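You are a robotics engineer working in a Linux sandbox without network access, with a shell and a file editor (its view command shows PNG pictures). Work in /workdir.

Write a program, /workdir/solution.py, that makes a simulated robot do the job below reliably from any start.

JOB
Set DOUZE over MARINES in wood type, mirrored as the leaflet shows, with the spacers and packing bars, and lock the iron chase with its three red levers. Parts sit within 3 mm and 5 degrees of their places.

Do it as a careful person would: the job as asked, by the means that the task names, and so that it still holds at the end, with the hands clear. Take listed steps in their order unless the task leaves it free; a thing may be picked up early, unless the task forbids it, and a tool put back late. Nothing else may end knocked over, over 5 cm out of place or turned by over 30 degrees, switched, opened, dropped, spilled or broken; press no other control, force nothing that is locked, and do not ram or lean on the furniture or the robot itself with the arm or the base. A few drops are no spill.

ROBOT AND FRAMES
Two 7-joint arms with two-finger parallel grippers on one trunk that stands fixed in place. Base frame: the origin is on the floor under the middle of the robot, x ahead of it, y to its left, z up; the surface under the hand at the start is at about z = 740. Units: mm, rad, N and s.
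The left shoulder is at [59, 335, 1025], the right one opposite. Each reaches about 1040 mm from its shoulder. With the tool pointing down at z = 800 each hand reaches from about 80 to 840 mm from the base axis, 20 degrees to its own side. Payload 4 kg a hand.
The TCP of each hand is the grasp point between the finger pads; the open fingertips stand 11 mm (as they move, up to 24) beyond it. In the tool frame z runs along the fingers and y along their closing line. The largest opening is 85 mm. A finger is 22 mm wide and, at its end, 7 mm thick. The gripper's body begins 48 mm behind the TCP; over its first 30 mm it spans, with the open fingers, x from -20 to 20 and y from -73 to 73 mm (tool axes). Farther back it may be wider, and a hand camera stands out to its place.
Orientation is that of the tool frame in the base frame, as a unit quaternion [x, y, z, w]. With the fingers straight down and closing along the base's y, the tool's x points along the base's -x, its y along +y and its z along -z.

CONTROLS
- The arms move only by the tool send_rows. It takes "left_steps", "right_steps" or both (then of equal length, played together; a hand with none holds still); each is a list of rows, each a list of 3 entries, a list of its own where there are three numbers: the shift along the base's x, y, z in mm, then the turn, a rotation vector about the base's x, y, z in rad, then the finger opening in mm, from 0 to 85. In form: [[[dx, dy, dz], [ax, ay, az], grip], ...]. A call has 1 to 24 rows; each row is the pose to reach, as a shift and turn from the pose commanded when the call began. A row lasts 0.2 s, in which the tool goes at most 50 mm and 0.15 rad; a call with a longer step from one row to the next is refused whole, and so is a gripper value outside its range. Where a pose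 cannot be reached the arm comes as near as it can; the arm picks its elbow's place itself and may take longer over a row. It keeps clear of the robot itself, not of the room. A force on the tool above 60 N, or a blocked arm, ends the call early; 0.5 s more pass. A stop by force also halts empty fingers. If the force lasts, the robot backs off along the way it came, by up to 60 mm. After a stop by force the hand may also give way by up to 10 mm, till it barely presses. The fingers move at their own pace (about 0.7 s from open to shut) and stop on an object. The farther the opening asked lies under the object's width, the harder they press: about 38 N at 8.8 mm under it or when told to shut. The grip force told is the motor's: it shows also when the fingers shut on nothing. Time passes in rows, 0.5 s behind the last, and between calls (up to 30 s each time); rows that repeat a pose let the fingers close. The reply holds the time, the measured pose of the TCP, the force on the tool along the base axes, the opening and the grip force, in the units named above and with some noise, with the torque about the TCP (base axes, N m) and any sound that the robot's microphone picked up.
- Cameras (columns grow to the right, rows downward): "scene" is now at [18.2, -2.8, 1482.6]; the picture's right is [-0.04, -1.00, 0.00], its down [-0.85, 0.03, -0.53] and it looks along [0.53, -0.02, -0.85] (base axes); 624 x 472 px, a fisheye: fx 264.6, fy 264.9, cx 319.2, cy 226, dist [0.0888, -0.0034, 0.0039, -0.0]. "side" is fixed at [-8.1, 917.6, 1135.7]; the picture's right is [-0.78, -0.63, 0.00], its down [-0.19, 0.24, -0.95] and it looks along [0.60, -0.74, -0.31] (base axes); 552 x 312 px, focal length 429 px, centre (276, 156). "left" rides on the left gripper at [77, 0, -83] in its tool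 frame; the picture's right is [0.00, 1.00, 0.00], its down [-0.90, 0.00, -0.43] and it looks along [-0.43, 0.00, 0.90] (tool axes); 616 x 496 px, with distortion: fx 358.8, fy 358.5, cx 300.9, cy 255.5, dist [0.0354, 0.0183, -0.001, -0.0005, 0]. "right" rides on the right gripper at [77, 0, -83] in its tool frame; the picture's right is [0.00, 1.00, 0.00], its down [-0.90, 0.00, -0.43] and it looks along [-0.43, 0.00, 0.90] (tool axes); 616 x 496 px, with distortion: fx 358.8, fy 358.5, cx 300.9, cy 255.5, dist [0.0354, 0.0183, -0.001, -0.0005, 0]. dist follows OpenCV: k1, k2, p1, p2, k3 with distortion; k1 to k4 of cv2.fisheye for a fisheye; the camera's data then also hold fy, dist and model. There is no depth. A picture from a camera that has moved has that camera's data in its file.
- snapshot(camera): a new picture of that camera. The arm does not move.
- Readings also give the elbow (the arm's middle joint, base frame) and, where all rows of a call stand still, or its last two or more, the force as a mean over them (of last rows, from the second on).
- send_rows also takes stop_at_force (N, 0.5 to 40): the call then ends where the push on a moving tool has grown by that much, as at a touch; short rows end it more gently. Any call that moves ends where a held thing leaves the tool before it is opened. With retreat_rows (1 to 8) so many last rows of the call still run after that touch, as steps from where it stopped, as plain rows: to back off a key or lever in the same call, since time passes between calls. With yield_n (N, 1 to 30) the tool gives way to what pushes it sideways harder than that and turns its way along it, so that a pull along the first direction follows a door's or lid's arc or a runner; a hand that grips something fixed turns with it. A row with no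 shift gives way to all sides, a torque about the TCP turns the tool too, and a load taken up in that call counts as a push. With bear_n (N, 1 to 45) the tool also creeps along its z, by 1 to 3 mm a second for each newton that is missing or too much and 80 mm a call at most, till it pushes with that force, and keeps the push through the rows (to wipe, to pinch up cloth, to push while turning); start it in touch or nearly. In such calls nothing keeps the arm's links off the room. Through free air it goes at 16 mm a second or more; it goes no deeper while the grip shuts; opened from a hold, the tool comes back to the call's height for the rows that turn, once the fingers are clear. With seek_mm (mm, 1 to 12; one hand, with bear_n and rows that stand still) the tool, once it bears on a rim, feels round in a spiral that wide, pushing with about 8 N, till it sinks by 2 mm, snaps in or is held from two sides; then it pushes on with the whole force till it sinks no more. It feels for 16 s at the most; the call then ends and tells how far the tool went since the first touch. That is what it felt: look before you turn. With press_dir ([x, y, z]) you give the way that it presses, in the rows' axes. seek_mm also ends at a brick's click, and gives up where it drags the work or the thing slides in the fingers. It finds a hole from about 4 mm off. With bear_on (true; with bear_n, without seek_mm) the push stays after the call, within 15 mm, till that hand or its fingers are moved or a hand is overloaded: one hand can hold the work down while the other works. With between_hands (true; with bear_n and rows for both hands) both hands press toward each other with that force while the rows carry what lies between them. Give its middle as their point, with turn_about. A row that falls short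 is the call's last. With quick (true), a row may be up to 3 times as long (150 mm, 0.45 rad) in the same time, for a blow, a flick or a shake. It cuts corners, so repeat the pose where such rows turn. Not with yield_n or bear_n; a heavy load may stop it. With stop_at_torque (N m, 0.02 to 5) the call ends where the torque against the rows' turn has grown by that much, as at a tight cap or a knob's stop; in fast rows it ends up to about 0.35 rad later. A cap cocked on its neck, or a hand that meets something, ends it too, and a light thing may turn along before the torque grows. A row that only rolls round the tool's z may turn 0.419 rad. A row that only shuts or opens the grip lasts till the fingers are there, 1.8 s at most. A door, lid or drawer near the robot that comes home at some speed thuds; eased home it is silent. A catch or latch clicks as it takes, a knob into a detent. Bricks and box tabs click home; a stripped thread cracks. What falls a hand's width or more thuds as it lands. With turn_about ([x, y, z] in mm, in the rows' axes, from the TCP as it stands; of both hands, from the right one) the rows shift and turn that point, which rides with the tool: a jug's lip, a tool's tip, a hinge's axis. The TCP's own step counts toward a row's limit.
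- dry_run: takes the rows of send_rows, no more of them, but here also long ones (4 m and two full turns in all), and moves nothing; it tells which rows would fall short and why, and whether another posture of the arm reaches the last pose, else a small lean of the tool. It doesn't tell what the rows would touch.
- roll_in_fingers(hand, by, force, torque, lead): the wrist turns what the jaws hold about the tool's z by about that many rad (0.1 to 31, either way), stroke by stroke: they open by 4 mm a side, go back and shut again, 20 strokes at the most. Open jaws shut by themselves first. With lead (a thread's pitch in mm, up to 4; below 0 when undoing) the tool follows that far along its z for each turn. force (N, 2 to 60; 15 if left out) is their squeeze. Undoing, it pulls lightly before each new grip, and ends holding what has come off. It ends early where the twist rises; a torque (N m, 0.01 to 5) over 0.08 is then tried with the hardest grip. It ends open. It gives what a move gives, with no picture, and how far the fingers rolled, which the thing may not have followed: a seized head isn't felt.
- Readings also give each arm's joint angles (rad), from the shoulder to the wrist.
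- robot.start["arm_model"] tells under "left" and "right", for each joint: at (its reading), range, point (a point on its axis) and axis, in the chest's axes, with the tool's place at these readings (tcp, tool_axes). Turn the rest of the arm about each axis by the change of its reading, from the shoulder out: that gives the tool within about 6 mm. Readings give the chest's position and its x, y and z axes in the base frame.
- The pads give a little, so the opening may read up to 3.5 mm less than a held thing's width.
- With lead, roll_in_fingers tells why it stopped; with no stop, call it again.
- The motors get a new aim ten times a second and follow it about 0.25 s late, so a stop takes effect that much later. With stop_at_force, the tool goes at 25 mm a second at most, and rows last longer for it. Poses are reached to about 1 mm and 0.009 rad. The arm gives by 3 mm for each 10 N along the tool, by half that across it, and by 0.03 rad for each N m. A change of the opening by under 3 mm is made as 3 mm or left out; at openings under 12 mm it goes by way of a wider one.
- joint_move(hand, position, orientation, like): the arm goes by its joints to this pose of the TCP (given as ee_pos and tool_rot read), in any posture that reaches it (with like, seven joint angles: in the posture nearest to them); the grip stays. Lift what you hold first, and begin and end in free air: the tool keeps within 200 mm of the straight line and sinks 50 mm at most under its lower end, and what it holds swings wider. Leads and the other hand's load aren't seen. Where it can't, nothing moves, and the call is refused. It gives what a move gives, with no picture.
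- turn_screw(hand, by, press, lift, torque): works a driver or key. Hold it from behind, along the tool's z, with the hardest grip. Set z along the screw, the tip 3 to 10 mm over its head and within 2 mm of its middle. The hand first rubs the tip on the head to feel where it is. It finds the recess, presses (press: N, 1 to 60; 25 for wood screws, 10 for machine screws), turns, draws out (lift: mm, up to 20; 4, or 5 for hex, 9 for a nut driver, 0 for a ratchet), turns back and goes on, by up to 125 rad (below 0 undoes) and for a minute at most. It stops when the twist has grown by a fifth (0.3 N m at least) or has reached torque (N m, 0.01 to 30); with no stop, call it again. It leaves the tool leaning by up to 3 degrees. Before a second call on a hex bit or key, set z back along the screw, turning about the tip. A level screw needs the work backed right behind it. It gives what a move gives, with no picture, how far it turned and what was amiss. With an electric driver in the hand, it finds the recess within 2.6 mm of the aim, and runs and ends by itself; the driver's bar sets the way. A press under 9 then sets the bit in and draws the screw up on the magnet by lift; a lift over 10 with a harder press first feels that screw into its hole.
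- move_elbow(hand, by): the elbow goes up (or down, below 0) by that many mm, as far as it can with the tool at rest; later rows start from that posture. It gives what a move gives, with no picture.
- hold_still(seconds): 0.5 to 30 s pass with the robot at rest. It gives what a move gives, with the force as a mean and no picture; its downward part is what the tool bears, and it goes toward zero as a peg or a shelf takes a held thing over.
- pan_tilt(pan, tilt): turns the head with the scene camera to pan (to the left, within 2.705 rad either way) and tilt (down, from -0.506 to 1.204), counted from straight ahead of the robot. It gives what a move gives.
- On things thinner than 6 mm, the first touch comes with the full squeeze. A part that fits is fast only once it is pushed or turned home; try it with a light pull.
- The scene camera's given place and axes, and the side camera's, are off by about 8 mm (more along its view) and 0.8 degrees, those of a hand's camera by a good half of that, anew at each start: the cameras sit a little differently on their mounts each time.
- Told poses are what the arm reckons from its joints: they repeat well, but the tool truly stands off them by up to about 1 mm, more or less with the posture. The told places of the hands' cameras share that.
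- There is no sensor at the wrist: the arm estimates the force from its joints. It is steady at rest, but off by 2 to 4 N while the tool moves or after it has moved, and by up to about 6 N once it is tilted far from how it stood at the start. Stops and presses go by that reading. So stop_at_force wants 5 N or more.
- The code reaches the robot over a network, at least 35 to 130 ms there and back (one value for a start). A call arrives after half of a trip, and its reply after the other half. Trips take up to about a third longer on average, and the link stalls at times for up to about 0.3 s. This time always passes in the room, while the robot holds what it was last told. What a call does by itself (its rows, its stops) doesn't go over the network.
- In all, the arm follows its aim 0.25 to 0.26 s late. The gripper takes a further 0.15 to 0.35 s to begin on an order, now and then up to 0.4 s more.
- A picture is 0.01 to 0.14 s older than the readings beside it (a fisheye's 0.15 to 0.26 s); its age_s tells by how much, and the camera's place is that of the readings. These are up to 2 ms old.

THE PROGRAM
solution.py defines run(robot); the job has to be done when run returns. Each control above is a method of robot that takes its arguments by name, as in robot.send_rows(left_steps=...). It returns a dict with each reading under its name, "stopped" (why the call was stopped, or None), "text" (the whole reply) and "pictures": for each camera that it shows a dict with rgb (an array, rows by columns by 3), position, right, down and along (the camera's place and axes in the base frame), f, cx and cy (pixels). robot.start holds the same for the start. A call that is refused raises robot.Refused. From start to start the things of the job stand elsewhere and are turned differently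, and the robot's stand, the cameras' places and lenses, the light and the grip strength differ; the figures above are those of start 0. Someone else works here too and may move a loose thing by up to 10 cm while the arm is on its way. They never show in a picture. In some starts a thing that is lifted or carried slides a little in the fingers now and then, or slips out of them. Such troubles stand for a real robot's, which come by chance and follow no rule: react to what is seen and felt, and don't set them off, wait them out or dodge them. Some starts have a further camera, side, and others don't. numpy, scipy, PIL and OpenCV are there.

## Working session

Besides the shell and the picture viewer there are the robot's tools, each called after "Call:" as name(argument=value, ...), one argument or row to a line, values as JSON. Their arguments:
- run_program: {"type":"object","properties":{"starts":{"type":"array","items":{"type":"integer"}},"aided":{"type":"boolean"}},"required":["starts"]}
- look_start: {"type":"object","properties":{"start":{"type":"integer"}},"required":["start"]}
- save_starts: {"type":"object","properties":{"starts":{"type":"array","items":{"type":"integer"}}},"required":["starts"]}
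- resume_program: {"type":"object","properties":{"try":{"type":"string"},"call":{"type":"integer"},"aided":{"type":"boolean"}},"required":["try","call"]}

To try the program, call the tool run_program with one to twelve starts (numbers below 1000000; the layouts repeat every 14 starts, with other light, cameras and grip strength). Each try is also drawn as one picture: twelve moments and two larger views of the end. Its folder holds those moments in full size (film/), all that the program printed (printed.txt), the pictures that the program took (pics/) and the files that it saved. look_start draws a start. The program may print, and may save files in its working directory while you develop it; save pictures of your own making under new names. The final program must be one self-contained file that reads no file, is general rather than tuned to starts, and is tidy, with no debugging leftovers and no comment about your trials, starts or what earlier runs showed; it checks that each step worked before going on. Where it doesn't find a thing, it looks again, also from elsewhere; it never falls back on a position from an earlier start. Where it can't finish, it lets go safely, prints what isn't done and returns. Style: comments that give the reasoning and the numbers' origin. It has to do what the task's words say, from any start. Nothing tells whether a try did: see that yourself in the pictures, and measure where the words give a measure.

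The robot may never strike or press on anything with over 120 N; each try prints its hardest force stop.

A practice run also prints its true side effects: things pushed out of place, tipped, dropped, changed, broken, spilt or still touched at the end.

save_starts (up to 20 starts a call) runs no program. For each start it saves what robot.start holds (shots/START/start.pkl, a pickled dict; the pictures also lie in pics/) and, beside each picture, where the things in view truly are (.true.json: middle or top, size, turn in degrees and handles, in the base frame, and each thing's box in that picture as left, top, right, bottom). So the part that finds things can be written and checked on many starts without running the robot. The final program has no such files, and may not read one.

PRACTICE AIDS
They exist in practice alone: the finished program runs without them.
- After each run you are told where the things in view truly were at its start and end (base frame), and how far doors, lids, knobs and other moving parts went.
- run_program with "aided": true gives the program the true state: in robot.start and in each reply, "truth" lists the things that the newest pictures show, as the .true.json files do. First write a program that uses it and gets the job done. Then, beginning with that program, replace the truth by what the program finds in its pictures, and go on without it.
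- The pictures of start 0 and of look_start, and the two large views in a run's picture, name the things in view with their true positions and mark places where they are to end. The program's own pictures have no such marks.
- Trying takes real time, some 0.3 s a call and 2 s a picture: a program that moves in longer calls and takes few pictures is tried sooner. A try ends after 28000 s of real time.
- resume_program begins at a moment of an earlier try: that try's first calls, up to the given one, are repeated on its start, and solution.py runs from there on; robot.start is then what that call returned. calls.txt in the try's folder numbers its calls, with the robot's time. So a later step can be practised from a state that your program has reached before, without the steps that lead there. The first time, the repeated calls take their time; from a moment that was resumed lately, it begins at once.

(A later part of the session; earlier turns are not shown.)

```bash
cd /workdir && cat src/d_vision.py src/dz_hunt.py
```

```text
# --------------------------------------------------------------------- pictures

class View:
    """A picture with its lens distortion taken out, and where it was taken from."""

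    def __init__(self, picture, tint=None, mount=np.eye(4), tool=None, gap=OPEN):
        fx, cx, cy = picture["f"], picture["cx"], picture["cy"]
        lens = np.array([[fx, 0, cx], [0, picture.get("fy", fx), cy], [0, 0, 1]])
        dist = np.array(picture.get("dist", np.zeros(5)), float)
        size = picture["rgb"].shape[1::-1]
        if picture.get("model") == "fisheye":
            # Straightened, the middle of a fisheye picture takes a larger canvas.
            size = (2 * size[0], 2 * size[1])
            self.lens = np.array([[1.5 * fx, 0, 2 * cx], [0, 1.5 * fx, 2 * cy], [0, 0, 1]])
            maps = cv2.fisheye.initUndistortRectifyMap(lens, dist, np.eye(3), self.lens, size,
                                                       cv2.CV_32FC1)
        else:
            self.lens = lens
            maps = cv2.initUndistortRectifyMap(lens, dist, None, lens, size, cv2.CV_32FC1)
        self.rgb = cv2.remap(np.asarray(picture["rgb"], np.float32), *maps, cv2.INTER_LINEAR,
                             borderMode=cv2.BORDER_REPLICATE)
        self.told = shift(*picture["position"])
        axes = np.stack([picture["right"], picture["down"], picture["along"]], 1)
        self.told[:3, :3] = Rotation.from_matrix(axes).as_matrix()
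        self.pose = self.told @ mount

        # Free: within the picture and not hidden by the hand's own fingers.
        inside = cv2.remap(np.ones(picture["rgb"].shape[:2], np.uint8), *maps, cv2.INTER_NEAREST)
        self.free = cv2.erode(inside, np.ones((7, 7), np.uint8), borderValue=0)
        if tool is not None:
            fingers = [box.at(tool @ box.pose) for box in finger_boxes(round(gap))]
            self.free &= 1 - self.outline(fingers, grow=6)

        logs = np.log(cv2.GaussianBlur(self.rgb, (0, 0), 0.6) + 6)
        self.light = logs.mean(2)
        self.ratios = logs[..., :1] - logs[..., [2, 1]]
        self.balance(np.zeros(2) if tint is None else tint)

    def balance(self, tint):
        """Red over blue, as a logarithm, does not change with shade. Counted from the
        table's own (the tint), stone and ink give up to 0.2 and wood 0.3 to 0.8.
        Red less blue, the glow, is near zero off wood too, and blurs without a bias."""
        self.warmth, self.redness = np.moveaxis(self.ratios - tint, -1, 0).astype(np.float32)
        self.glow = self.rgb[..., 0] - np.float32(np.exp(tint[0] + 0.1)) * self.rgb[..., 2]
        self.wood = (np.clip((self.warmth - 0.15) / 0.3, 0, 1)
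                     * np.clip(cv2.GaussianBlur(self.glow, (0, 0), 1.0) / 8, 0, 1))

    def tints(self, points):
        return np.stack([self.sample(self.ratios[..., k], points[self.shows(points)])
                         for k in (0, 1)], 1)

    @property
    def eye(self):
        return self.pose[:3, 3]

    def project(self, points):
        seen = (np.asarray(points, float) - self.eye) @ self.pose[:3, :3]
        depth = np.maximum(seen[..., 2:], 5.0)
        return seen[..., :2] / depth * self.lens.diagonal()[:2] + self.lens[:2, 2]

    def pixels_per_mm(self, point):
        return self.lens[0, 0] / max((point - self.eye) @ self.pose[:3, 2], 5.0)

    def remoteness(self, point):
        """The distance from which a look straight down would show a spot as coarsely."""
        return np.sum((self.eye - point) ** 2) / max(self.eye[2] - point[2], 1.0)

    def sample(self, image, points):
        pixels = self.project(points)
        return map_coordinates(image, [pixels[..., 1], pixels[..., 0]], order=1, output=float)

    def shows(self, points):
        return self.sample(self.free, points) > 0.99

    def outline(self, boxes, grow=0):
        """A mask of the boxes' silhouettes, grown by some pixels."""
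        mask = np.zeros_like(self.free)
        for box in boxes:
            hull = cv2.convexHull(np.round(self.project(box.corners())).astype(np.int32))
            cv2.fillConvexPoly(mask, hull, 1)
        return cv2.dilate(mask, np.ones((2 * grow + 1,) * 2, np.uint8))

    def plan(self, image, corner, shape, step=1.0):
        """The image as a map of a level plane: from the corner (x, y, z) on, columns run
        along x and rows along y."""
        plane = np.array([[step, 0, corner[0]], [0, step, corner[1]], [0, 0, corner[2]]], float)
        plane[:, 2] -= self.eye
        seen = self.pose[:3, :3].T @ plane
        flat = cv2.warpPerspective(image, self.lens @ seen, shape,
                                   flags=cv2.INTER_LINEAR | cv2.WARP_INVERSE_MAP)
        ahead = (seen[2, 0] * np.arange(shape[0]) + seen[2, 1] * np.arange(shape[1])[:, None]
                 + seen[2, 2]) > 0
        return flat * ahead


def correlation(first, second, weight, noise=1e-6):
    """Weighted, along the last axis. Variation in the first below the noise counts little."""
    def mean(values):
        return (values * weight).sum(-1, keepdims=True) / (weight.sum(-1, keepdims=True) + 1e-6)
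    first, second = first - mean(first), second - mean(second)
    spread = (np.sqrt(mean(first ** 2)) + noise) * (np.sqrt(mean(second ** 2)) + 1e-6)
    return (mean(first * second) / spread)[..., 0]


COLOUR_BLUR = 1.15      # px: colour is this much softer than a drawn edge
# A box's six faces as corner numbers; the last is the one that carries a letter.
BOX_FACES = ([0, 1, 3, 2], [4, 5, 7, 6], [0, 1, 5, 4], [2, 3, 7, 6], [0, 2, 6, 4], [1, 3, 7, 5])


class Window:
    """The piece of a view round one part, in which that part is drawn and compared."""

    def __init__(self, view, part, others=()):
        self.view, self.part = view, part
        self.scale = view.pixels_per_mm(part.centre)
        pixels = view.project(part.corners())
        limit = np.array(view.free.shape[::-1])
        self.low = np.clip(pixels.min(0) - 12 * self.scale, 0, limit - 8).astype(int)
        self.high = np.clip(pixels.max(0) + 12 * self.scale, self.low + 8, limit).astype(int)
        self.cut = np.s_[self.low[1]:self.high[1], self.low[0]:self.high[0]]
        self.fine = 4 if np.prod(self.high - self.low) < 40000 else 2
        self.seen = view.glow[self.cut]
        self.body = CORNERS * part.size
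        self.body[1::2, 2] -= RELIEF * (part.kind in GLYPHS)

        # Where a neighbour shows, this part's edge does not. Only a taller
        # neighbour, though, can cover this part's top.
        taller = [box for box in others if box.top > part.top + 2]
        own_top = self.draw(part.pose, [*(self.normals(part.pose)[:, 2] > 0.7), 1]) > 0.5
        hidden = (view.outline(others, grow=2)[self.cut] > 0) & ~own_top
        hidden |= view.outline(taller, grow=2)[self.cut] > 0
        self.usable = (view.free[self.cut] * ~hidden).astype(np.float32)

    @staticmethod
    def normals(pose):
        return np.array([side * axis for axis in pose[:3, :3].T for side in (-1, 1)])

    def draw(self, pose, shades):
        """The part, with a shade for each face and one for the ink. It is drawn finer
        than the picture, to get the share of each pixel."""
        shape = self.high - self.low
        canvas = np.zeros(shape[::-1] * self.fine, np.float32)

        def fill(outlines, shade):
            pixels = [(self.view.project(points) - self.low + 0.5) * self.fine - 0.5
                      for points in outlines]
            cv2.fillPoly(canvas, [np.int32(np.round(16 * p)) for p in pixels], float(shade), shift=4)
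        corners = apply(pose, self.body)
        facing = [(self.view.eye - corners[face[0]]) @ normal > 0
                  for face, normal in zip(BOX_FACES, self.normals(pose))]
        for face, shade in itertools.compress(zip(BOX_FACES, shades), facing):
            fill([corners[face]], shade)
        if self.part.kind in GLYPHS and facing[-1]:
            # The raised letter's flanks are inked too.
            for z in self.part.size[2] / 2 - np.linspace(0, RELIEF, 3):
                fill([apply(pose, np.c_[outline, np.full(len(outline), z)])
                      for outline in GLYPHS[self.part.kind]], shades[-1])
        return cv2.resize(canvas, shape, interpolation=cv2.INTER_AREA)

    def drawn(self, pose, shades):
        return cv2.GaussianBlur(self.draw(pose, shades), (0, 0), COLOUR_BLUR)

    def near(self, pose, margin):
        """Weights: the usable pixels on the part and within a margin (mm) of it."""
        outside = np.uint8(self.draw(pose, np.ones(7)) < 0.5)
        away = cv2.distanceTransform(outside, cv2.DIST_L2, 3)
        return self.usable * (away < margin * self.scale + 1)

    def usual_shades(self, pose):
        """Against a face that looks up, the sides glow about 0.65 and the ink 0.15."""
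        return np.r_[0.65 + 0.35 * np.maximum(self.normals(pose)[:, 2], 0), 0.15]

    def shades(self, pose):
        """The shades as this picture has them, within what light and shadow can do."""
        used, usual = self.near(pose, 4) > 0, self.usual_shades(pose)
        layers = np.stack([self.drawn(pose, unit)[used] for unit in np.eye(7)], 1)
        terms = np.c_[layers @ usual, layers, np.ones(len(layers))].astype(float)
        damping = np.diag([1e-6] + [4 * self.scale ** 2] * 7 + [1e-6])
        solved = np.linalg.solve(terms.T @ terms + damping, terms.T @ self.seen[used])
        return usual + np.clip(solved[1:8] / max(solved[0], 3), -0.3, [0.4] * 6 + [0.2])

    def fit(self, pose, motion, freedoms, blurs):
        """Move the drawn part onto the seen one, by Gauss-Newton from coarse to fine.

        motion(pose, amounts) gives the moved pose; a unit of each amount should be
        about a millimetre. What the picture does not tell stays as it was."""
        for blur in blurs:
            weight = self.near(pose, 3 + 1.5 * blur)
            used = weight > 0
            if used.sum() < 50:
                break
            shades = self.usual_shades(pose) if blur > 1 else self.shades(pose)

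            def soft(image):
                return cv2.GaussianBlur(image * weight, (0, 0), blur * self.scale)[used]
            seen, level = soft(self.seen), soft(np.float32(1))
            for _ in range(5):
                drawn = soft(self.drawn(pose, shades))
                slopes = [(soft(self.drawn(motion(pose, 0.4 * unit), shades)) - drawn) / 0.4
                          for unit in np.eye(freedoms)]
                terms = np.stack(slopes + [drawn, level], 1).astype(float)
                damping = np.diag([0.01 * self.scale ** 2] * freedoms + [1e-6, 1e-6])
                solved = np.linalg.solve(terms.T @ terms + damping, terms.T @ seen)
                amounts = np.clip(solved[:freedoms] / max(solved[freedoms], 3), -3, 3)
                pose = motion(pose, amounts)
                if np.abs(amounts).max() < 0.1 * blur:
                    break
        return pose

    def likeness(self, pose):
        """How well the picture agrees with the drawn part: 1 at best."""
        weight = self.near(pose, 4)
        if weight.sum() < 50:
            return 0.0
        seen, drawn = (cv2.GaussianBlur(image, (0, 0), 0.7).ravel()
                       for image in (self.seen, self.drawn(pose, self.shades(pose))))
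        return float(correlation(seen, drawn, weight.ravel()))

    def share_shown(self):
        points = self.part.surface(6.0)
        return self.view.shows(points[points[:, 2] > self.part.centre[2]]).mean()


def slide(pose, amounts):
    """The three freedoms of a part that lies flat."""
    return shift(amounts[0], amounts[1]) @ about(pose[:3, 3], turn(z=amounts[2] / 30)) @ pose


def lying(kind, x, y, floor, yaw, attitude=np.eye(4)):
    part = part_at(kind, turn(z=yaw) @ attitude)
    return part.at(shift(x, y, floor + part.height / 2) @ part.pose)


def match(view, part, others=(), blurs=(3.0, 1.5, 0.4)):
    """The part, slid to where the view shows it, and a score from 0 to 1."""
    window = Window(view, part, others)
    found = part.at(window.fit(part.pose, slide, 3, blurs))
    found.seen_from = view.remoteness(found.centre)
    window = Window(view, found, others)
    if window.share_shown() < (0.45 if max(part.size) > 100 else 0.85):
        return found, 0.0
    return found, window.likeness(found.pose)


PATCH = 25      # half the side of a letter's template, mm: the widest block's half diagonal


@functools.lru_cache(maxsize=None)
def letter_bank():
    """Every letter's face at every 10 degrees, at 1 px a mm, with the block's mask."""
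    names, faces, masks = [], [], []
    for letter, yaw in itertools.product(GLYPHS, np.radians(np.arange(0, 360, 10))):
        def drawn(outlines):
            canvas = np.zeros((8 * PATCH,) * 2, np.uint8)
            corners = [(o @ turn(z=yaw)[:2, :2].T + PATCH + 0.5) * 4 for o in outlines]
            cv2.fillPoly(canvas, [c.astype(np.int32) for c in corners], 255)
            return cv2.resize(canvas, (2 * PATCH,) * 2, interpolation=cv2.INTER_AREA) / 255
        mask = drawn([(CORNERS * SIZES[letter])[[0, 2, 6, 4], :2]])
        face = 1 - cv2.GaussianBlur(drawn(GLYPHS[letter]), (0, 0), 1.0)
        face = (face - (face * mask).sum() / mask.sum()) * mask
        names.append((letter, yaw))
        faces.append(face.ravel() / np.linalg.norm(face))
        masks.append(mask.ravel())
    return names, np.float32(faces).T, np.float32(masks).T


def read_letter(view, x, y, floor, others=()):
    """The letter that lies face up within 8 mm of a spot, and its score."""
    names, faces, masks = letter_bank()
    corner = np.array([x - PATCH - 8, y - PATCH - 8, floor + SIZES["E"][2] - 1])
    glow = view.plan(view.glow, corner, (2 * PATCH + 16,) * 2)
    patches = np.lib.stride_tricks.sliding_window_view(cv2.GaussianBlur(glow, (0, 0), 1.0),
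                                                       (2 * PATCH,) * 2)[::2, ::2]
    rows = patches.reshape(-1, 4 * PATCH ** 2)
    spread = rows ** 2 @ masks - (rows @ masks) ** 2 / masks.sum(0)
    scores = rows @ faces / np.sqrt(np.maximum(spread, 0) + 100)
    best, tried = (None, 0.0), []
    for index in np.argsort(-scores.max(0)):
        letter, yaw = names[index]
        if len(tried) == 5 or scores[:, index].max() < max(0.4, scores.max() - 0.2):
            break
        if any(name == letter and abs(wrap(yaw - other)) < 0.7 for name, other in tried):
            continue
        tried.append((letter, yaw))
        row, column = np.unravel_index(scores[:, index].argmax(), patches.shape[:2])
        guess = lying(letter, x - 8 + 2 * column, y - 8 + 2 * row, floor, yaw)
        best = max(best, match(view, guess, others, (1.5, 0.4)), key=lambda pair: pair[1])
    if best[1] > 0.75:
        # The flat templates may rank a look-alike first (O for D), so with the block's
        # place known, every letter of about its width is tried there, either way round.
        block = best[0]
        best = max(best, *(match(view, part_at(letter, block.pose @ turn(z=yaw)), others, (1.5, 0.4))
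                           for letter, yaw in itertools.product(GLYPHS, (0, np.pi))
                           if abs(SIZES[letter][0] - block.size[0]) <= 4), key=lambda pair: pair[1])
    return best


def attitudes(kind):
    """The ways a fallen part can lie, as turns from upright."""
    sides = [turn(x=np.pi / 2), turn(y=np.pi / 2)]
    if kind in GLYPHS:
        return [*sides, *map(inverse, sides), turn(x=np.pi)]
    return [side for side in sides if part_at(kind, side).height < 40]


def plain_guesses(view, centre, length, yaw, floor, upset):
    """What a patch of bare wood of this length could be: a spacer or a bar, or one of the
    upset kinds on its side or face."""
    # Red over green against red over blue: bars and type give 0.44, spacers 0.54, the
    # strip 0.75.
    spot = centre + [[dx, dy, 0] for dx in (-2, 0, 2) for dy in (-2, 0, 2)]
    hue = view.sample(view.redness, spot).mean() / max(view.sample(view.warmth, spot).mean(), 0.1)
    if length > 130:
        kinds, turns = ["strip" if hue > 0.58 else "long bar"], [0]
    elif length > 70:
        kinds, turns = ["short bar"], [np.pi / 2]
    else:
        kinds, turns = ["spacer"] * int(hue > 0.46), np.arange(4) * np.pi / 4
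    ways = [(kind, np.eye(4), extra) for kind in kinds for extra in turns]
    ways += [(kind, way, extra) for kind in upset.intersection(kinds)
             for way in attitudes(kind) for extra in turns]
    if length < 70 and hue < 0.5:
        ways += [(kind, way, extra) for kind in sorted(upset.intersection(GLYPHS))
                 for way in attitudes(kind) for extra in np.arange(8) * np.pi / 4]
    return [lying(kind, *centre[:2], floor, yaw + extra, way) for kind, way, extra in ways]


GOOD_MATCH = 0.9        # to recognise a part
FAIR_MATCH = 0.86       # to confirm one


def find_parts(view, floor, known, centre, radius, upset=frozenset()):
    """What lies on a level floor in this view, apart from the known boxes. Only the
    upset kinds are looked for in any attitude.

    Returns the recognised parts, and the patches of wood that are none of them
    as boxes of kind "wood"."""
    corner = np.array([centre[0] - radius, centre[1] - radius, floor + 21])
    shape = (2 * radius,) * 2
    found = []

    def fits(part):
        return not any(overlap(part, other) for other in [*known, *found] if other.kind in SIZES)

    def unexplained(height):
        usable = view.free & (1 - view.outline([*known, *found], grow=3))
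        return [view.plan(image, [*corner[:2], floor + height], shape)
                for image in (view.wood * usable, np.float32(usable))]

    # A letter shows as a dent of ink in a patch of wood.
    wood, usable = unexplained(21)
    closed = cv2.morphologyEx(wood, cv2.MORPH_CLOSE,
                              cv2.getStructuringElement(cv2.MORPH_ELLIPSE, (21, 21)))
    ink = cv2.GaussianBlur((closed - wood) * usable, (0, 0), 9)
    while ink.max() > 0.05:
        row, column = np.unravel_index(ink.argmax(), ink.shape)
        part, score = read_letter(view, corner[0] + column, corner[1] + row, floor, [*known, *found])
        if score > GOOD_MATCH and fits(part):
            found.append(part)
            cv2.circle(ink, np.int32(part.centre[:2] - corner[:2]), 25, 0, -1)
        cv2.circle(ink, (column, row), 13, 0, -1)

    wood, usable = unexplained(10)
    patches = cv2.morphologyEx(np.uint8(wood > 0.4), cv2.MORPH_OPEN, np.ones((5, 5), np.uint8))
    # A patch may go on beyond the map or the picture, or behind something tall.
    shown = np.float32(view.free & (1 - view.outline([box for box in known if box.height > 50])))
    edge = cv2.erode(view.plan(shown, [*corner[:2], floor + 10], shape), np.ones((11, 11), np.uint8),
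                     borderValue=0) < 0.5
    strays = []
    for outline in cv2.findContours(patches, cv2.RETR_EXTERNAL, cv2.CHAIN_APPROX_NONE)[0]:
        middle, (length, width), degrees = cv2.minAreaRect(outline)
        if length < width:
            length, width, degrees = width, length, degrees + 90
        if not 250 < cv2.contourArea(outline) < 9000:       # less is a chip or an ink stain
            continue
        spot = np.array([*(corner[:2] + middle), floor + 10])
        whole = not edge[outline[:, 0, 1], outline[:, 0, 0]].any()
        guesses = plain_guesses(view, spot, length, np.radians(degrees), floor, upset) if whole else []
        part, score = max((match(view, guess, [*known, *found]) for guess in guesses),
                          key=lambda pair: pair[1] + 0.004 * pair[0].upright, default=(None, 0.0))
        if score > GOOD_MATCH and fits(part):
            found.append(part)
        else:
            strays.append(Box("wood", shift(*spot[:2], floor + 12) @ turn(z=np.radians(degrees)),
                              (length, width, 24), seen_from=view.remoteness(spot) if whole else np.inf))
    return found, strays


# ------------------------------------------- a part that lies on or against others

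@functools.lru_cache(maxsize=None)
def skin(kind, size, spacing):
    """Points spread evenly over a box, their outward normals times the area that each
    stands for, and how much each looks like wood."""
    points, areas = [], []
    for axis, side in itertools.product(range(3), (-1, 1)):
        counts = np.where(np.arange(3) == axis, 1, np.ceil(np.divide(size, spacing)))
        grid = np.stack(np.meshgrid(*[(np.arange(n) + 0.5) / n - 0.5 for n in counts]), -1).reshape(-1, 3)
        points.append((grid + side * np.eye(3)[axis] / 2) * size)
        areas.append(np.ones_like(grid) * side * np.eye(3)[axis] * np.prod(size) / size[axis] / len(grid))
    points, areas = np.vstack(points), np.vstack(areas)
    wood = np.full(len(points), float(kind in SIZES or kind == "lever"))
    if kind in GLYPHS:
        face = np.ones((160, 160), np.float32)
        cv2.fillPoly(face, [np.int32(4 * outline + 80) for outline in GLYPHS[kind]], 0)
        face = cv2.GaussianBlur(face, (0, 0), 1.6 * spacing)
        top = areas[:, 2] > 0
        wood[points[:, 2] > size[2] / 2 - RELIEF] = 0.15
        wood[top] = face[tuple(np.int32(4 * points[top, 1::-1] + 80).T)]
    return np.float32(points), np.float32(areas), np.float32(wood)


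def lookup(image, pixels):
    return image[np.clip(pixels[..., 1], 0, image.shape[0] - 1).astype(int),
                 np.clip(pixels[..., 0], 0, image.shape[1] - 1).astype(int)]


LEAST_GAIN = 100.0      # square mm; a quarter of the smallest face of a spacer


class Scene:
    """Several views of a spot, set against what they should show by all that is known."""
    REACH = 220     # of the height map, to each side of the spot

    def __init__(self, views, boxes, floor, spot):
        self.views, self.spot = views, spot
        points, wood = [np.zeros((0, 3))], [np.zeros(0)]
        for box in boxes:
            if box.distance(spot[None])[0] < self.REACH:
                own, _, shade = skin(box.kind, tuple(box.size), 0.8)
                solid = box.distance(apply(box.pose, own)) < 0.5
                points.append(apply(box.pose, own[solid]))
                wood.append(shade[solid])
        # Painted from the floor upward, each pixel is left with what is seen from above.
        order = np.vstack(points)[:, 2].argsort()
        points, wood = np.vstack(points)[order], np.concatenate(wood)[order]

        def painted(pixels, values, shape, blank):
            image = np.full(shape, blank, np.float32)
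            inside = ((pixels >= 0) & (pixels < shape[::-1])).all(1)
            image[tuple(pixels[inside, ::-1].astype(int).T)] = values[inside]
            return image
        # Shrunk by the 2 mm that a neighbour's place may be off.
        self.heights = cv2.erode(painted(points[:, :2] - spot[:2] + self.REACH, points[:, 2],
                                         (2 * self.REACH,) * 2, floor), np.ones((5, 5), np.uint8))
        self.layers = []    # for each view, at half its size: seen, expected, height, free
        for view in views:
            seen, free = (cv2.resize(np.float32(image), None, fx=0.5, fy=0.5, interpolation=cv2.INTER_AREA)
                          for image in (view.wood, view.free))
            pixels = (view.project(points) + 0.5) / 2
            self.layers.append((seen, painted(pixels, wood, seen.shape, 0),
                                painted(pixels, points[:, 2], seen.shape, floor), free))

    def settle(self, kind, places, turns):
        """The places (x, y, z), each lowered until the part so turned rests on something."""
        points = np.float32(box_points(SIZES[kind], 7.0)) @ turns.transpose(0, 2, 1)
        under = lookup(self.heights, points[..., :2] + (places - self.spot + self.REACH)[:, None, :2])
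        return np.c_[places[:, :2], (under - points[..., 2]).max(1)]

    def gains(self, kind, places, turns, grain):
        """For each pose, by how many square mm the views are better explained with a part
        there. The grain is how fine a detail counts."""
        own, areas, wood = skin(kind, SIZES[kind], grain)
        points = own @ turns.transpose(0, 2, 1) + np.float32(places[:, None])
        areas = areas @ turns.transpose(0, 2, 1)
        total = 0
        for view, (seen, expected, height, free) in zip(self.views, self.layers):
            blur = 0.2 * grain * view.pixels_per_mm(self.spot)
            seen, expected = (cv2.GaussianBlur(image, (0, 0), blur) for image in (seen, expected))
            there = lookup(np.dstack([seen, (seen - expected) ** 2, height, free]),
                           (view.project(points) + 0.5) / 2)
            toward = view.eye - places
            facing = (areas @ np.float32(toward / np.linalg.norm(toward, axis=1)[:, None])[..., None])[..., 0]
            weight = np.maximum(facing, 0) * there[..., 3] * (points[..., 2] > there[..., 2] - 3)
            total += (weight * (there[..., 1] - (there[..., 0] - 0.9 * wood) ** 2)).sum(1)
        return total / len(self.views)

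    def find(self, kind, radius):
        """The resting pose of a part that best explains the views, and its gain. Many poses
        are tried at random, and the best are varied ever more finely."""
        random, count = np.random.default_rng(0), 60000
        size = np.array(SIZES[kind])
        ways = np.array([way[:3, :3] for way in (np.eye(4), *attitudes(kind))])
        turns = (Rotation.from_rotvec(random.uniform(0, 2 * np.pi, (count, 1)) * UP).as_matrix()
                 @ ways[random.integers(len(ways), size=count)])
        places = self.spot + random.uniform(-radius, radius, (count, 3))
        # A turn about each of the part's axes that moves its ends by a mm.
        sway = 2 / np.sqrt(np.sum(size ** 2) - size ** 2)
        for spread, grain, kept in ((6, 7.0, 600), (5, 6.0, 400), (4, 5.0, 200), (3, 4.0, 100), (2, 3.0, 60),
                                    (2, 3.0, 30), (1, 2.5, 20), (1, 2.5, 10), (0.5, 2.5, 1)):
            scale = spread * random.uniform(0, 1, (len(places), 1)) * (np.arange(len(places)) % 25 > 0)[:, None]
            turns = np.float32(turns @ Rotation.from_rotvec(
                random.normal(size=places.shape) * scale * sway * 1.5).as_matrix())
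            places = places + random.normal(size=places.shape) * scale
            pieces = np.array_split(np.arange(len(places)), len(places) // 1000 + 1)
            places = np.vstack([self.settle(kind, places[piece], turns[piece]) for piece in pieces])
            gains = np.concatenate([self.gains(kind, places[piece], turns[piece], grain) for piece in pieces])
            # A part comes to rest as low as it can.
            best = np.argsort(3 * places[:, 2] - gains)[:kept].repeat(25)
            places, turns = places[best], turns[best]
        pose = shift(*places[0])
        pose[:3, :3] = Rotation.from_matrix(turns[0]).as_matrix()
        return part_at(kind, pose), gains[best[0]]
```

```bash
cd /workdir && cat src/e_chase.py src/f_arm.py src/g_bench.py
```

```text
# -------------------------------------------------------- the chase and the room

def frame_round(us, vs, z, margin=0.0, count=12):
    """Points round a rectangle, set out by a margin, and the outward normal at each."""
    points, normals = [], []
    for axis, side in itertools.product((0, 1), (0, 1)):
        point, normal = np.full((count, 3), float(z)), np.zeros((count, 3))
        normal[:, axis] = 2 * side - 1
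        point[:, axis] = (us, vs)[axis][side] + margin * normal[0, axis]
        point[:, 1 - axis] = np.interp(np.linspace(0.08, 0.92, count), (0, 1), (us, vs)[1 - axis])
        points.append(point)
        normals.append(normal)
    return np.vstack(points), np.vstack(normals)


def find_pattern(views, bright, dark, guess, spread):
    """The level pose, within a spread (x, y, yaw) of a guess, that lays the bright points
    on light and the dark points on dark in all views. Also gives their correlation there."""
    points = np.vstack([bright, dark])
    signs = np.r_[np.ones(len(bright)), -np.ones(len(dark))]
    step = np.array([8.0, 8.0, 0.06])       # well within the width of a rail, also at its ends
    for _ in range(3):
        lights = [cv2.GaussianBlur(view.light, (0, 0), 0.4 * step[0] * view.pixels_per_mm(guess[:3, 3]))
                  for view in views]
        xs, ys, yaws = (np.arange(-s, s + d / 2, d) for s, d in zip(spread, step))
        moves = np.array(list(itertools.product(xs, ys, [0])))
        best, start = -1.0, guess
        for yaw in yaws:
            turned = start @ turn(z=yaw)
            spots = apply(turned, points) + moves[:, None]
            scores = np.mean([correlation(view.sample(light, spots), signs, view.shows(spots), 0.1)
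                              for view, light in zip(views, lights)], axis=0)
            if scores.max() > best:
                best, guess = scores.max(), shift(*moves[scores.argmax()]) @ turned
        spread, step = step, step / 3
    return guess, best


class Chase:
    """Where the chase lies and how far its levers are turned."""

    def __init__(self, pose):
        self.pose = pose
        self.turned = [0.0] * len(LEVERS)

    @classmethod
    def find(cls, views, guess, spread):
        """The dark iron frame on the pale stone, and a score for it."""
        inner = (0, INNER[0]), (0, INNER[1])
        bright = [frame_round(*inner, 0, -10)[0], frame_round(STONE[:2], STONE[2:], 0, -8)[0]]
        dark = [frame_round(*inner, RAIL_HEIGHT, RAIL_WIDTH / 2)[0],
                frame_round(STONE[:2], STONE[2:], -STONE_HEIGHT, 25, 6)[0]]
        pose, score = find_pattern(views, np.vstack(bright), np.vstack(dark), guess, spread)
        return cls(pose), score

    @property
    def middle(self):
        return apply(self.pose, [INNER[0] / 2, INNER[1] / 2, 0])

    def within_work_area(self, point):
        away = (point - self.middle)[:2]
        return np.hypot(*away / WORK_AREA) < 1 and away[0] > -NEAR_EDGE

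    def table_tint(self, views):
        """The colour of the table round the stone, to one camera."""
        table = apply(self.pose, frame_round(STONE[:2], STONE[2:], -STONE_HEIGHT, 28, 20)[0])
        return np.median(np.vstack([view.tints(table) for view in views]), axis=0)

    def lever_frame(self, index, turned):
        """On the stone at the pivot, with x along the lever."""
        pivot, direction = LEVERS[index]
        return self.pose @ shift(*pivot) @ turn(z=direction + turned)

    def lever(self, index, turned):
        return span("lever", self.lever_frame(index, turned), (0, LEVER_LENGTH),
                    (-LEVER_WIDTH / 2, LEVER_WIDTH / 2), (LEVER_TOP - 8, LEVER_TOP))

    def read_lever(self, view, index):
        """How far a lever is turned, by where its red lies."""
        angles = np.radians(np.arange(-30, 150, 0.5))
        # Somewhat under its top, since a slanting look shows its red side as well.
        core = np.array(list(itertools.product(np.linspace(16, 36, 9), (-2.5, 0, 2.5), [LEVER_TOP - 2.5])))
        red = np.array([view.sample(view.redness - view.warmth / 2, apply(
            self.lever_frame(index, angle), core)).mean() for angle in angles])
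        weights = np.maximum(red - 0.7 * red.max(), 1e-9)
        return np.average(angles, weights=weights)

    def locked(self, index):
        """At its stop a lever reads up to 5 degrees short."""
        return self.turned[index] > LEVER_SWING - np.radians(7)

    def cam(self, index, turned):
        """The round cam, whose lobe leads the lever by a third of a turn, and its post."""
        frame = self.lever_frame(index, turned)
        lobe = frame @ turn(z=LEVER_SWING) @ shift(CAM_THROW)
        return [span("cam", lobe, *[(-CAM_RADIUS, CAM_RADIUS)] * 2, (0, CAM_HEIGHT), CAM_RADIUS),
                span("post", frame, *[(-POST_RADIUS, POST_RADIUS)] * 2, (0, LEVER_TOP), POST_RADIUS)]

    def stone(self):
        return span("stone", self.pose, STONE[:2], STONE[2:], (-STONE_HEIGHT, 0))

    def rails(self):
        (u, v), w = INNER, RAIL_WIDTH
        return [span("rail", self.pose, us, vs, (0, RAIL_HEIGHT)) for us, vs in (
            ((-w, u + w), (-w, 0)), ((-w, u + w), (v, v + w)), ((-w, 0), (0, v)), ((u, u + w), (0, v)))]

    def ironwork(self):
        return self.rails() + [box for index, turned in enumerate(self.turned)
                               for box in (self.lever(index, turned), *self.cam(index, turned))]


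def find_leaflet(view, chase):
    """The white board behind the chase, as a box that takes in its prop, and a score."""
    def on_board(margin):
        points = frame_round((0, LEAFLET_SLOPE), (-LEAFLET_WIDTH / 2, LEAFLET_WIDTH / 2), 0, margin)[0]
        return apply(slope, points)
    slope = turn(y=LEAFLET_LEAN - np.pi / 2)
    guess = shift(*chase.middle + [230, 0, -STONE_HEIGHT])
    foot, score = find_pattern([view], np.vstack([on_board(-7), on_board(-25)]),
                               np.vstack([on_board(12), on_board(35)]), guess, (150, 350, 0.45))
    # It is placed within about 10 mm. Its blank lower margin is left out, so that a part
    # which has rolled against it still shows; the overhang keeps the fingers off it.
    return span("leaflet", foot @ slope, (28, LEAFLET_SLOPE + 10),
                (-LEAFLET_WIDTH / 2 - 10, LEAFLET_WIDTH / 2 + 10), (-120, 10)), score


def find_patches(view, chase, leaflet):
    """The wood-coloured patches on the table, in the head's picture: spots where parts may
    lie, and boxes for broad patches out in the far corners, such as the pencil pot."""
    view.balance(chase.table_tint([view]))
    corner = chase.middle - [400, 800, STONE_HEIGHT - 10]
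    free = 1 - view.outline([chase.stone(), *chase.ironwork(), leaflet])
    wood = np.uint8(view.plan(view.wood * free, corner, (400, 533), 3) > 0.25)
    wood = cv2.morphologyEx(wood, cv2.MORPH_CLOSE, np.ones((3, 3), np.uint8))
    spots, tall = [], []
    for outline in cv2.findContours(wood, cv2.RETR_EXTERNAL, cv2.CHAIN_APPROX_NONE)[0]:
        points = corner + 3 * np.c_[outline[:, 0], np.zeros(len(outline))]
        area = 9 * cv2.contourArea(outline)
        middle = points.mean(0)
        if chase.within_work_area(middle):
            # Parts that lie close together run into one broad patch.
            spots += [] if area < 150 else [middle] if area < 6500 else [
                point for point in points[::40] if chase.within_work_area(point)]
        elif 6500 < area < 50000 and middle[0] > chase.middle[0]:
            # A tall thing's picture is drawn out away from the camera; its foot is nearest.
            rays = points - [*view.eye[:2], corner[2]]
            nearest = rays[np.linalg.norm(rays, axis=1).argmin()]
            foot = np.r_[view.eye[:2], corner[2]] + nearest * (1 + 35 / np.linalg.norm(nearest))
            tall.append(span("pot", shift(*foot), (-65, 65), (-65, 65), (-10, 230), 65))
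    return spots, tall


EDGE_POINTS = 20


def chase_edges():
    """Points on the top edges of stone and rails, the normals that point off their solid,
    and whether the picture gets lighter (1) or darker (-1) that way."""
    inner = (0, INNER[0]), (0, INNER[1])
    outer = [(low - RAIL_WIDTH, high + RAIL_WIDTH) for low, high in inner]
    points, normals = zip(frame_round(STONE[:2], STONE[2:], 0, count=EDGE_POINTS),
                          frame_round(*outer, RAIL_HEIGHT, count=EDGE_POINTS),
                          frame_round(*inner, RAIL_HEIGHT, count=EDGE_POINTS))
    return (np.vstack(points), np.vstack([normals[0], normals[1], -normals[2]]),
            np.repeat([-1, 1, 1], len(points[0])))


def calibrate(views, chase_pose):
    """The camera's true seat on its hand and the chase's pose, from views all round it.

    Only edges that are seen against what lies behind them are used, as they are sharp
    whatever the light. Also gives the share of them that then lie within a pixel and
    a half, on the side of the chase where that is least."""
    points, normals, lighter = chase_edges()
    greys = [cv2.GaussianBlur(view.rgb.mean(2), (0, 0), 0.7) for view in views]

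    def unpack(values):
        mount = shift(*values[:3]) @ turn(*values[3:6] / 500)
        for view in views:
            view.pose = view.told @ mount
        return mount, chase_pose @ shift(*values[6:8]) @ turn(z=values[8] / 500)

    def edges_in(view, grey, pose, reach):
        spots, outward = apply(pose, points), normals @ pose[:3, :3].T
        offsets = np.arange(-reach, reach + 0.1, 0.2)
        lines = spots[:, None] + offsets[:, None] * outward[:, None]
        along = np.cross(outward, [0, 0, 1.0])[:, None]
        slope = np.gradient(sum(view.sample(grey, lines + k * along) for k in (-1.5, 0, 1.5)), axis=1)
        slope *= lighter[:, None] / 3 / 0.2
        peak = slope.argmax(1)
        shown = (((view.eye - spots) * outward).sum(1) < 0) & view.shows(lines).all(1)
        good = shown & (slope.max(1) > 4) & (peak > 0) & (peak < len(offsets) - 1)
        seen = lines[good, peak[good]]
        pixels = view.project(seen)
        tangent = view.project(seen + along[good, 0]) - pixels
        across = tangent[:, ::-1] * [1, -1] / np.linalg.norm(tangent, axis=1)[:, None]
        return shown, good, pixels, across

    def misfit(values, edges):
        spots = apply(unpack(values)[1], points)
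        return np.concatenate([((view.project(spots[good]) - pixels) * across).sum(1)
                               for view, (_, good, pixels, across) in zip(views, edges)] + [values / 10])

    seat = inverse(views[0].told) @ views[0].pose
    values = np.r_[seat[:3, 3], 500 * rotation_vector(seat), 0, 0, 0]
    for reach in (14, 11, 7, 4, 2.5, 2.5):      # like edges lie 30 mm apart
        pose = unpack(values)[1]
        edges = [edges_in(view, grey, pose, reach) for view, grey in zip(views, greys)]
        fit = least_squares(misfit, values, args=(edges,), loss="cauchy", f_scale=reach / 4)
        values = fit.x
    sides = np.arange(len(points)) // EDGE_POINTS % 4
    shown, good = (np.concatenate([sides[edge[k]] for edge in edges]) for k in (0, 1))
    close = good[np.abs(fit.fun[:len(good)]) < 1.5]
    return (*unpack(values), min(np.bincount(close, minlength=4) / (np.bincount(shown, minlength=4) + 5)))


def locate_chase(views, guess):
    """The chase's pose, or None, from the views of a camera whose seat is not known yet.

    A seat that is far off shifts the picture by a rail's width, which swaps light and dark.
    So if the told seat gives no fit, seats to each side of it are tried."""
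    for x, y in itertools.product((0, 10, -10), repeat=2):
        for view in views:
            view.pose = view.told @ shift(x, y)
        _, pose, share = calibrate(views, Chase.find(views, guess, (48, 48, 0.12))[0].pose)
        if share > 0.5:     # on the wrong edges, hardly any point of two sides fits
            return pose
    return None

# --------------------------------------------------------------------- the arms

class Setback(Exception):
    """A step did not work; look again and try anew."""


class Stuck(Exception):
    """The job cannot be finished."""


# From the arm model: the two long links, and wrist joint to TCP.
UPPER_ARM, FOREARM, HAND_LENGTH = 420.8, 314.3, 309.5
# What dry runs allow with the elbow where the arm puts it, less a little: the wrist's
# distance from the shoulder, its bend, and the hand's twist from the arm's bearing.
STRETCH = (300.0, 716.0)
MOST_BEND = 1.85
TWIST = np.radians((8.0, 320.0))
# At rest an arm is drawn back to its side with the elbow up and a little out.
REST = (400.0, 0.35, TABLE_Z + 280, np.pi / 4)      # as a posture, see Arm
REST_JOINTS = [-0.9, 0.4, -0.65, 1.55, 0.25, 1.3, 2.3]
ARM_GIRTH = 135.0       # links and camera stand up to 105 mm out from elbow and wrist
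ROW_SHIFT, ROW_TURN = 45.0, 0.14        # just under what a row may do
NO_LOAD = np.zeros((0, 3))
ROWS_A_CALL = 22                        # keeps a call's whole turn under half a circle


def between(start, goal, step=ROW_SHIFT):
    """Poses along the straight way, no more than a step apart."""
    way = goal[:3, 3] - start[:3, 3]
    swing = rotation_vector(goal @ inverse(start))
    count = int(max(np.linalg.norm(way) / step, np.linalg.norm(swing) / ROW_TURN)) + 1
    return [shift(*way * share) @ about(start[:3, 3], turn(*swing * share)) @ start
            for share in np.arange(1, count + 1) / count]


def through(start, *legs):
    """Poses along straight legs, each given as its goal and its step."""
    poses = [start]
    for goal, step in legs:
        poses += between(poses[-1], goal, step)
    return poses[1:]


def raised(pose, height):
    return shift(z=height) @ pose


class Arm:
    """One arm with its hand and camera. Poses are those of the TCP."""

    def __init__(self, robot, side):
        self.robot, self.side = robot, side
        self.sign = 1 if side == "left" else -1
        start = robot.start
        joints = np.array(start["arm_model"][side]["point"])
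        self.shoulder = start["chest position"] + np.r_[joints[0, :2], joints[1, 2]]
        self.offset = np.zeros(3)       # true place less told place
        self.mount = np.eye(4)          # the camera's true seat in its told frame
        self.tint = None
        self.tangled = True             # until it is in a known posture and where it was sent
        self.grip = OPEN
        self.load = NO_LOAD             # points on what the hand holds, in the tool frame
        self.wall = -np.inf             # the y of the wall on the right
        self.troubles = []              # poses it was bound for when something went wrong
        self.read(start)
        self.camera = inverse(self.pose) @ View(start["pictures"][side]).told

    def read(self, reply):
        self.reply = reply
        self.gap = reply[f"{self.side}_finger_gap"]
        self.force = np.array(reply[f"{self.side}_ft_force"])

    @property
    def pose(self):
        pose = shift(*self.reply[f"{self.side}_ee_pos"] + self.offset)
        pose[:3, :3] = Rotation.from_quat(self.reply[f"{self.side}_tool_rot"]).as_matrix()
        return pose

    def look(self):
        picture = self.robot.snapshot(camera=self.side)["pictures"][self.side]
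        picture = dict(picture, position=picture["position"] + self.offset)
        return View(picture, self.tint, self.mount, self.pose, self.gap)

    # A posture is a pose in terms of the arm: the wrist's distance and bearing from the
    # shoulder, the TCP's height, the hand's twist, and its lean in its own turned axes.
    # The way between two reachable postures is reachable too, and it keeps a held
    # part level.

    def posture(self, pose):
        wrist = pose[:3, 3] - HAND_LENGTH * pose[:3, 2] - self.shoulder
        bearing = np.arctan2(wrist[1], wrist[0])
        lean = turn_onto(-UP, pose[:3, 2])
        yaw = yaw_of(turn(*-lean) @ pose @ DOWN)
        twist = wrap(self.sign * (yaw - bearing) - TWIST.mean()) + TWIST.mean()
        return np.array([np.hypot(*wrist[:2]), bearing, pose[2, 3], twist,
                         *apply(turn(z=-yaw), lean)[:2]])

    def pose_in(self, posture):
        radius, bearing, height, twist, *lean = posture
        pose = turn(z=bearing + self.sign * twist) @ turn(*lean) @ DOWN
        wrist = self.shoulder + radius * np.array([np.cos(bearing), np.sin(bearing), 0])
        return shift(*(wrist + HAND_LENGTH * pose[:3, 2])[:2], height) @ pose

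    def reaches(self, *poses):
        for pose in poses:
            wrist = pose[:3, 3] - HAND_LENGTH * pose[:3, 2] - self.shoulder
            stretch = np.linalg.norm(wrist)
            _, bearing, _, twist, _, _ = self.posture(pose)
            if not (STRETCH[0] < stretch < STRETCH[1] and TWIST[0] < twist < TWIST[1]
                    and -1.3 < self.sign * bearing < 1.4):
                return False
            slope = np.arcsin(wrist[2] / stretch) - np.arccos(
                (FOREARM ** 2 + stretch ** 2 - UPPER_ARM ** 2) / (2 * FOREARM * stretch))
            forearm = turn(z=bearing) @ turn(y=-slope)
            if np.arccos(forearm[:3, 0] @ pose[:3, 2]) > MOST_BEND:
                return False
            # Left to itself, the elbow swings out by up to half a radian, and further
            # when the hand leans inward.
            swivel = 0.5 - 0.7 * self.sign * forearm[:3, 1] @ pose[:3, 2]
            if min(self.shoulder[1] + wrist[1], self.elbow(pose, swivel)[1]) < self.wall + ARM_GIRTH:
                return False
        return True

    def elbow(self, pose, swivel):
        """Where the elbow is for a pose, if swung outward from straight up by an angle."""
        wrist = pose[:3, 3] - HAND_LENGTH * pose[:3, 2] - self.shoulder
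        stretch = np.linalg.norm(wrist)
        ahead = wrist / stretch
        aside = np.array([-ahead[1], ahead[0], 0]) / np.hypot(*ahead[:2])
        along = (UPPER_ARM ** 2 + stretch ** 2 - FOREARM ** 2) / (2 * stretch)
        return self.shoulder + along * ahead + np.sqrt(max(UPPER_ARM ** 2 - along ** 2, 0)) * (
            np.cos(swivel) * np.cross(ahead, aside) + np.sin(swivel) * self.sign * aside)

    def mind_wall(self, goal):
        """Raise the elbow if, swung out as it is and a little more, it would get near the wall."""
        swivels = np.linspace(-1.6, 1.6, 33)
        elbows = np.array([self.elbow(self.pose, swivel) for swivel in swivels])
        now = np.linalg.norm(elbows - self.reply[f"{self.side}_elbow"], axis=1).argmin()
        if swivels[now] > 0.25 and self.elbow(goal, swivels[now] + 0.5)[1] < self.wall + ARM_GIRTH:
            rise = elbows[:, 2].max() - elbows[now, 2]
            self.read(self.robot.move_elbow(hand=self.side, by=float(0.9 * rise)))

    def misgivings(self, pose):
        """A cost that steers a new attempt away from one that has failed more than once."""
        failures = sum(apart(raised(pose, (old - pose)[2, 3]), old) < 30 for old in self.troubles)
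        return 0.9 * max(failures - 1, 0)

    def bulk(self):
        """Points on the hand and on what it holds, in the tool frame."""
        return np.vstack([hand_points(round(self.grip))[::7], self.load])

    def route(self, start, goal, obstacles):
        """Poses from start to goal that keep clear: directly, or else with the wrist drawn
        in to some distance and the hand lifted while it swings across."""
        points = self.bulk()
        first, last = self.posture(start), self.posture(goal)
        room = min(12.0, *(clearance(apply(end, points), obstacles) - 1 for end in (start, goal)))
        for radius, lift in itertools.product((STRETCH[1], 560, 480, 400, 320), (0, 60, 130)):
            corners = [np.r_[min(end[0], radius), end[1], end[2] + lift, end[3:]] for end in (first, last)]
            path = [start]
            for begin, end in itertools.pairwise([first, *corners, last]):
                count = int(np.abs((end - begin) * [1, 700, 1, 300, 300, 300]).max() / 6)
                for pose in map(self.pose_in, np.linspace(begin, end, count)):
                    if (np.linalg.norm((pose - path[-1])[:3, 3]) > 0.8 * ROW_SHIFT or np.trace(
                            pose[:3, :3] @ path[-1][:3, :3].T) < 1 + 2 * np.cos(0.75 * ROW_TURN)):
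                        path.append(pose)
            if self.reaches(*path[2:]) and all(
                    clearance(apply(pose, points), obstacles) > room for pose in path[1:]):
                return through(start, *((pose, ROW_SHIFT) for pose in [*path[1:], goal]))
        raise Setback("no clear way for the hand")

    @property
    def rest(self):
        return self.pose_in([REST[0], self.sign * REST[1], *REST[2:], 0, 0])

    def untangle(self):
        """To rest by the joints, in the one posture that the reach above holds for."""
        self.read(self.robot.joint_move(
            hand=self.side, position=(self.rest[:3, 3] - self.offset).tolist(),
            orientation=Rotation.from_matrix(self.rest[:3, :3]).as_quat().tolist(), like=REST_JOINTS))
        self.tangled = False

    def play(self, poses, aim=None, **options):
        """Go through the poses. Gives the reason if the robot stopped on the way.

        Rows count from the pose last commanded. The measured one stands in for it,
        unless the hand is straining toward an aim."""
        for first in range(0, len(poses), ROWS_A_CALL):
            last, rows = self.pose if aim is None else aim, []
            for pose in poses[first:first + ROWS_A_CALL]:
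                rows.append([(pose - last)[:3, 3].tolist(),
                             rotation_vector(pose @ inverse(last)).tolist(), float(self.grip)])
            self.read(self.robot.send_rows(**{f"{self.side}_steps": rows}, **options))
            if self.reply["stopped"]:
                return self.reply["stopped"]
            if aim is not None:
                aim = pose
            elif apart(self.pose, pose) > 16:
                self.tangled = True
                return "the arm fell short"
        return None

    def follow(self, poses):
        """A way through free air. The last pose is held, so that the hand comes to rest."""
        stop = self.play([*poses, poses[-1]])
        if stop:
            raise Setback(stop)

    def move(self, *legs):
        self.follow(through(self.pose, *legs))

    def feel(self, force, *legs):
        """Go on until the push has grown by that force. Tells whether it did.

        A stop takes a little over a row to act, and each mm beyond a touch adds 3 to
        7 N, so short steps make a gentle touch."""
        stop = self.play(through(self.pose, *legs), stop_at_force=force)
        if stop and "force" not in stop and "blocked" not in stop:
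            raise Setback(stop)
        return bool(stop)

    def set_grip(self, grip):
        self.grip = float(np.clip(grip, SHUT, OPEN))
        self.play([self.pose])

# ---------------------------------------------------------- what lies on the table

class Bench:
    """All that is known of the table: what stands, what lies loose and what is set."""

    def __init__(self, chase, tall, parts=()):
        self.chase, self.tall, self.parts = chase, tall, list(parts)
        self.upset = set()      # kinds that have been lost sight of, and so may lie any way up

    @property
    def loose(self):
        return [part for part in self.parts if not part.slot]

    @property
    def table_z(self):
        return self.chase.pose[2, 3] - STONE_HEIGHT

    @property
    def stone_z(self):
        return self.chase.pose[2, 3]

    def open_slots(self):
        return [slot for slot in SLOTS if all(part.slot != slot for part in self.parts)]

    def note_losses(self):
        """The kinds of which fewer are known than the forme takes."""
        wanted = Counter(slot.kind for slot in self.open_slots())
        lost = list(wanted - Counter(part.kind for part in self.loose))
        self.upset = self.upset.union(lost).intersection(wanted)
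        return lost

    def doubtful(self, box):
        """Whether a loose thing is not made out, or more of its kind are known than exist."""
        count = sum(part.kind == box.kind for part in self.parts)
        return not box.slot and count > STOCK[box.kind]

    def floor_under(self, point):
        on_stone = self.chase.stone().distance(np.array([[*point[:2], self.table_z + 10]]))[0] < 0
        return self.stone_z if on_stone else self.table_z

    def lies_flat(self, part):
        return part.levelling[2, 2] > 0.999 and abs(part.bottom - self.floor_under(part.centre)) < 3

    def standing(self):
        return [*self.tall, self.chase.stone(), *self.chase.ironwork()]

    def things(self, without=None):
        return [box for box in self.standing() + self.parts if box is not without]

    def obstacles(self, floor, without=None):
        """What stands higher than a floor."""
        return [box for box in self.things(without) if box.top > floor + 1]

    def clutter(self, without=None):
        """What could hide a part or be taken for its wood."""
        return [box for box in self.things(without) if box.kind not in ("stone", "rail", "cam", "post")]

    def without(self, part):
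        return Bench(self.chase, self.tall, [box for box in self.parts if box is not part])

    def swap(self, old, new):
        self.parts = [box for box in self.parts if box is not old] + ([new] if new else [])
        return new

    def observe(self, view, floor, centre, radius):
        """Bring what is known of the table or the stone round a spot up to date."""
        def here():
            return [box for box in self.loose if self.floor_under(box.centre) == floor]
        known = [box for box in (self.things() if floor == self.table_z else self.clutter())
                 if box not in here()]
        hidden = np.float32(view.outline(known))
        for old in here():
            top = old.surface(5.0)
            top = top[top[:, 2] > old.centre[2]]
            redone = old.kind == "wood" and np.abs(top - centre)[:, :2].max() < radius
            if (view.shows(top).all() and not view.sample(hidden, top).any()
                    and (redone or view.sample(view.wood, top).mean() < 0.12)):
                self.swap(old, None)
        for new in find_parts(view, floor, known, centre, radius, self.upset)[0]:
            self.enter(view, floor, new)
        # Parts that touch run into one patch, so look again with the known ones blanked out.
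        known += [box for box in here() if box.kind != "wood"]
        for new in itertools.chain(*find_parts(view, floor, known, centre, radius, self.upset)):
            self.enter(view, floor, new)

    def enter(self, view, floor, new):
        """Note a finding in place of those that lie in its room, unless one outranks it."""
        if any(overlap(box, new) for box in (self.chase.stone(), *self.chase.ironwork())):
            new = replace(new, kind="wood")     # it must lie on top, so its pose is not known
        rivals = [old for old in self.loose if overlap(old, new) and old.kind in (
            ["wood"] if new.kind == "wood" else ["wood", *SIZES])]
        if (self.floor_under(new.centre) == floor and self.chase.within_work_area(new.centre)
                and not any(self.outranks(old, new, view) for old in rivals)):
            self.parts = [box for box in self.parts if box not in rivals] + [new]

    def outranks(self, old, new, view):
        """Whether an earlier finding stands, unless the new picture plainly gainsays it: a
        nearer look counts for more, and a long bar for more than a piece of it."""
        nearer = old.seen_from < new.seen_from * (0.8 if old.kind == new.kind else 1.1)
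        return (not self.doubtful(old) and (nearer or max(old.size) > 2 * max(new.size))
                and Window(view, old).likeness(old.pose) > 0.6)
```

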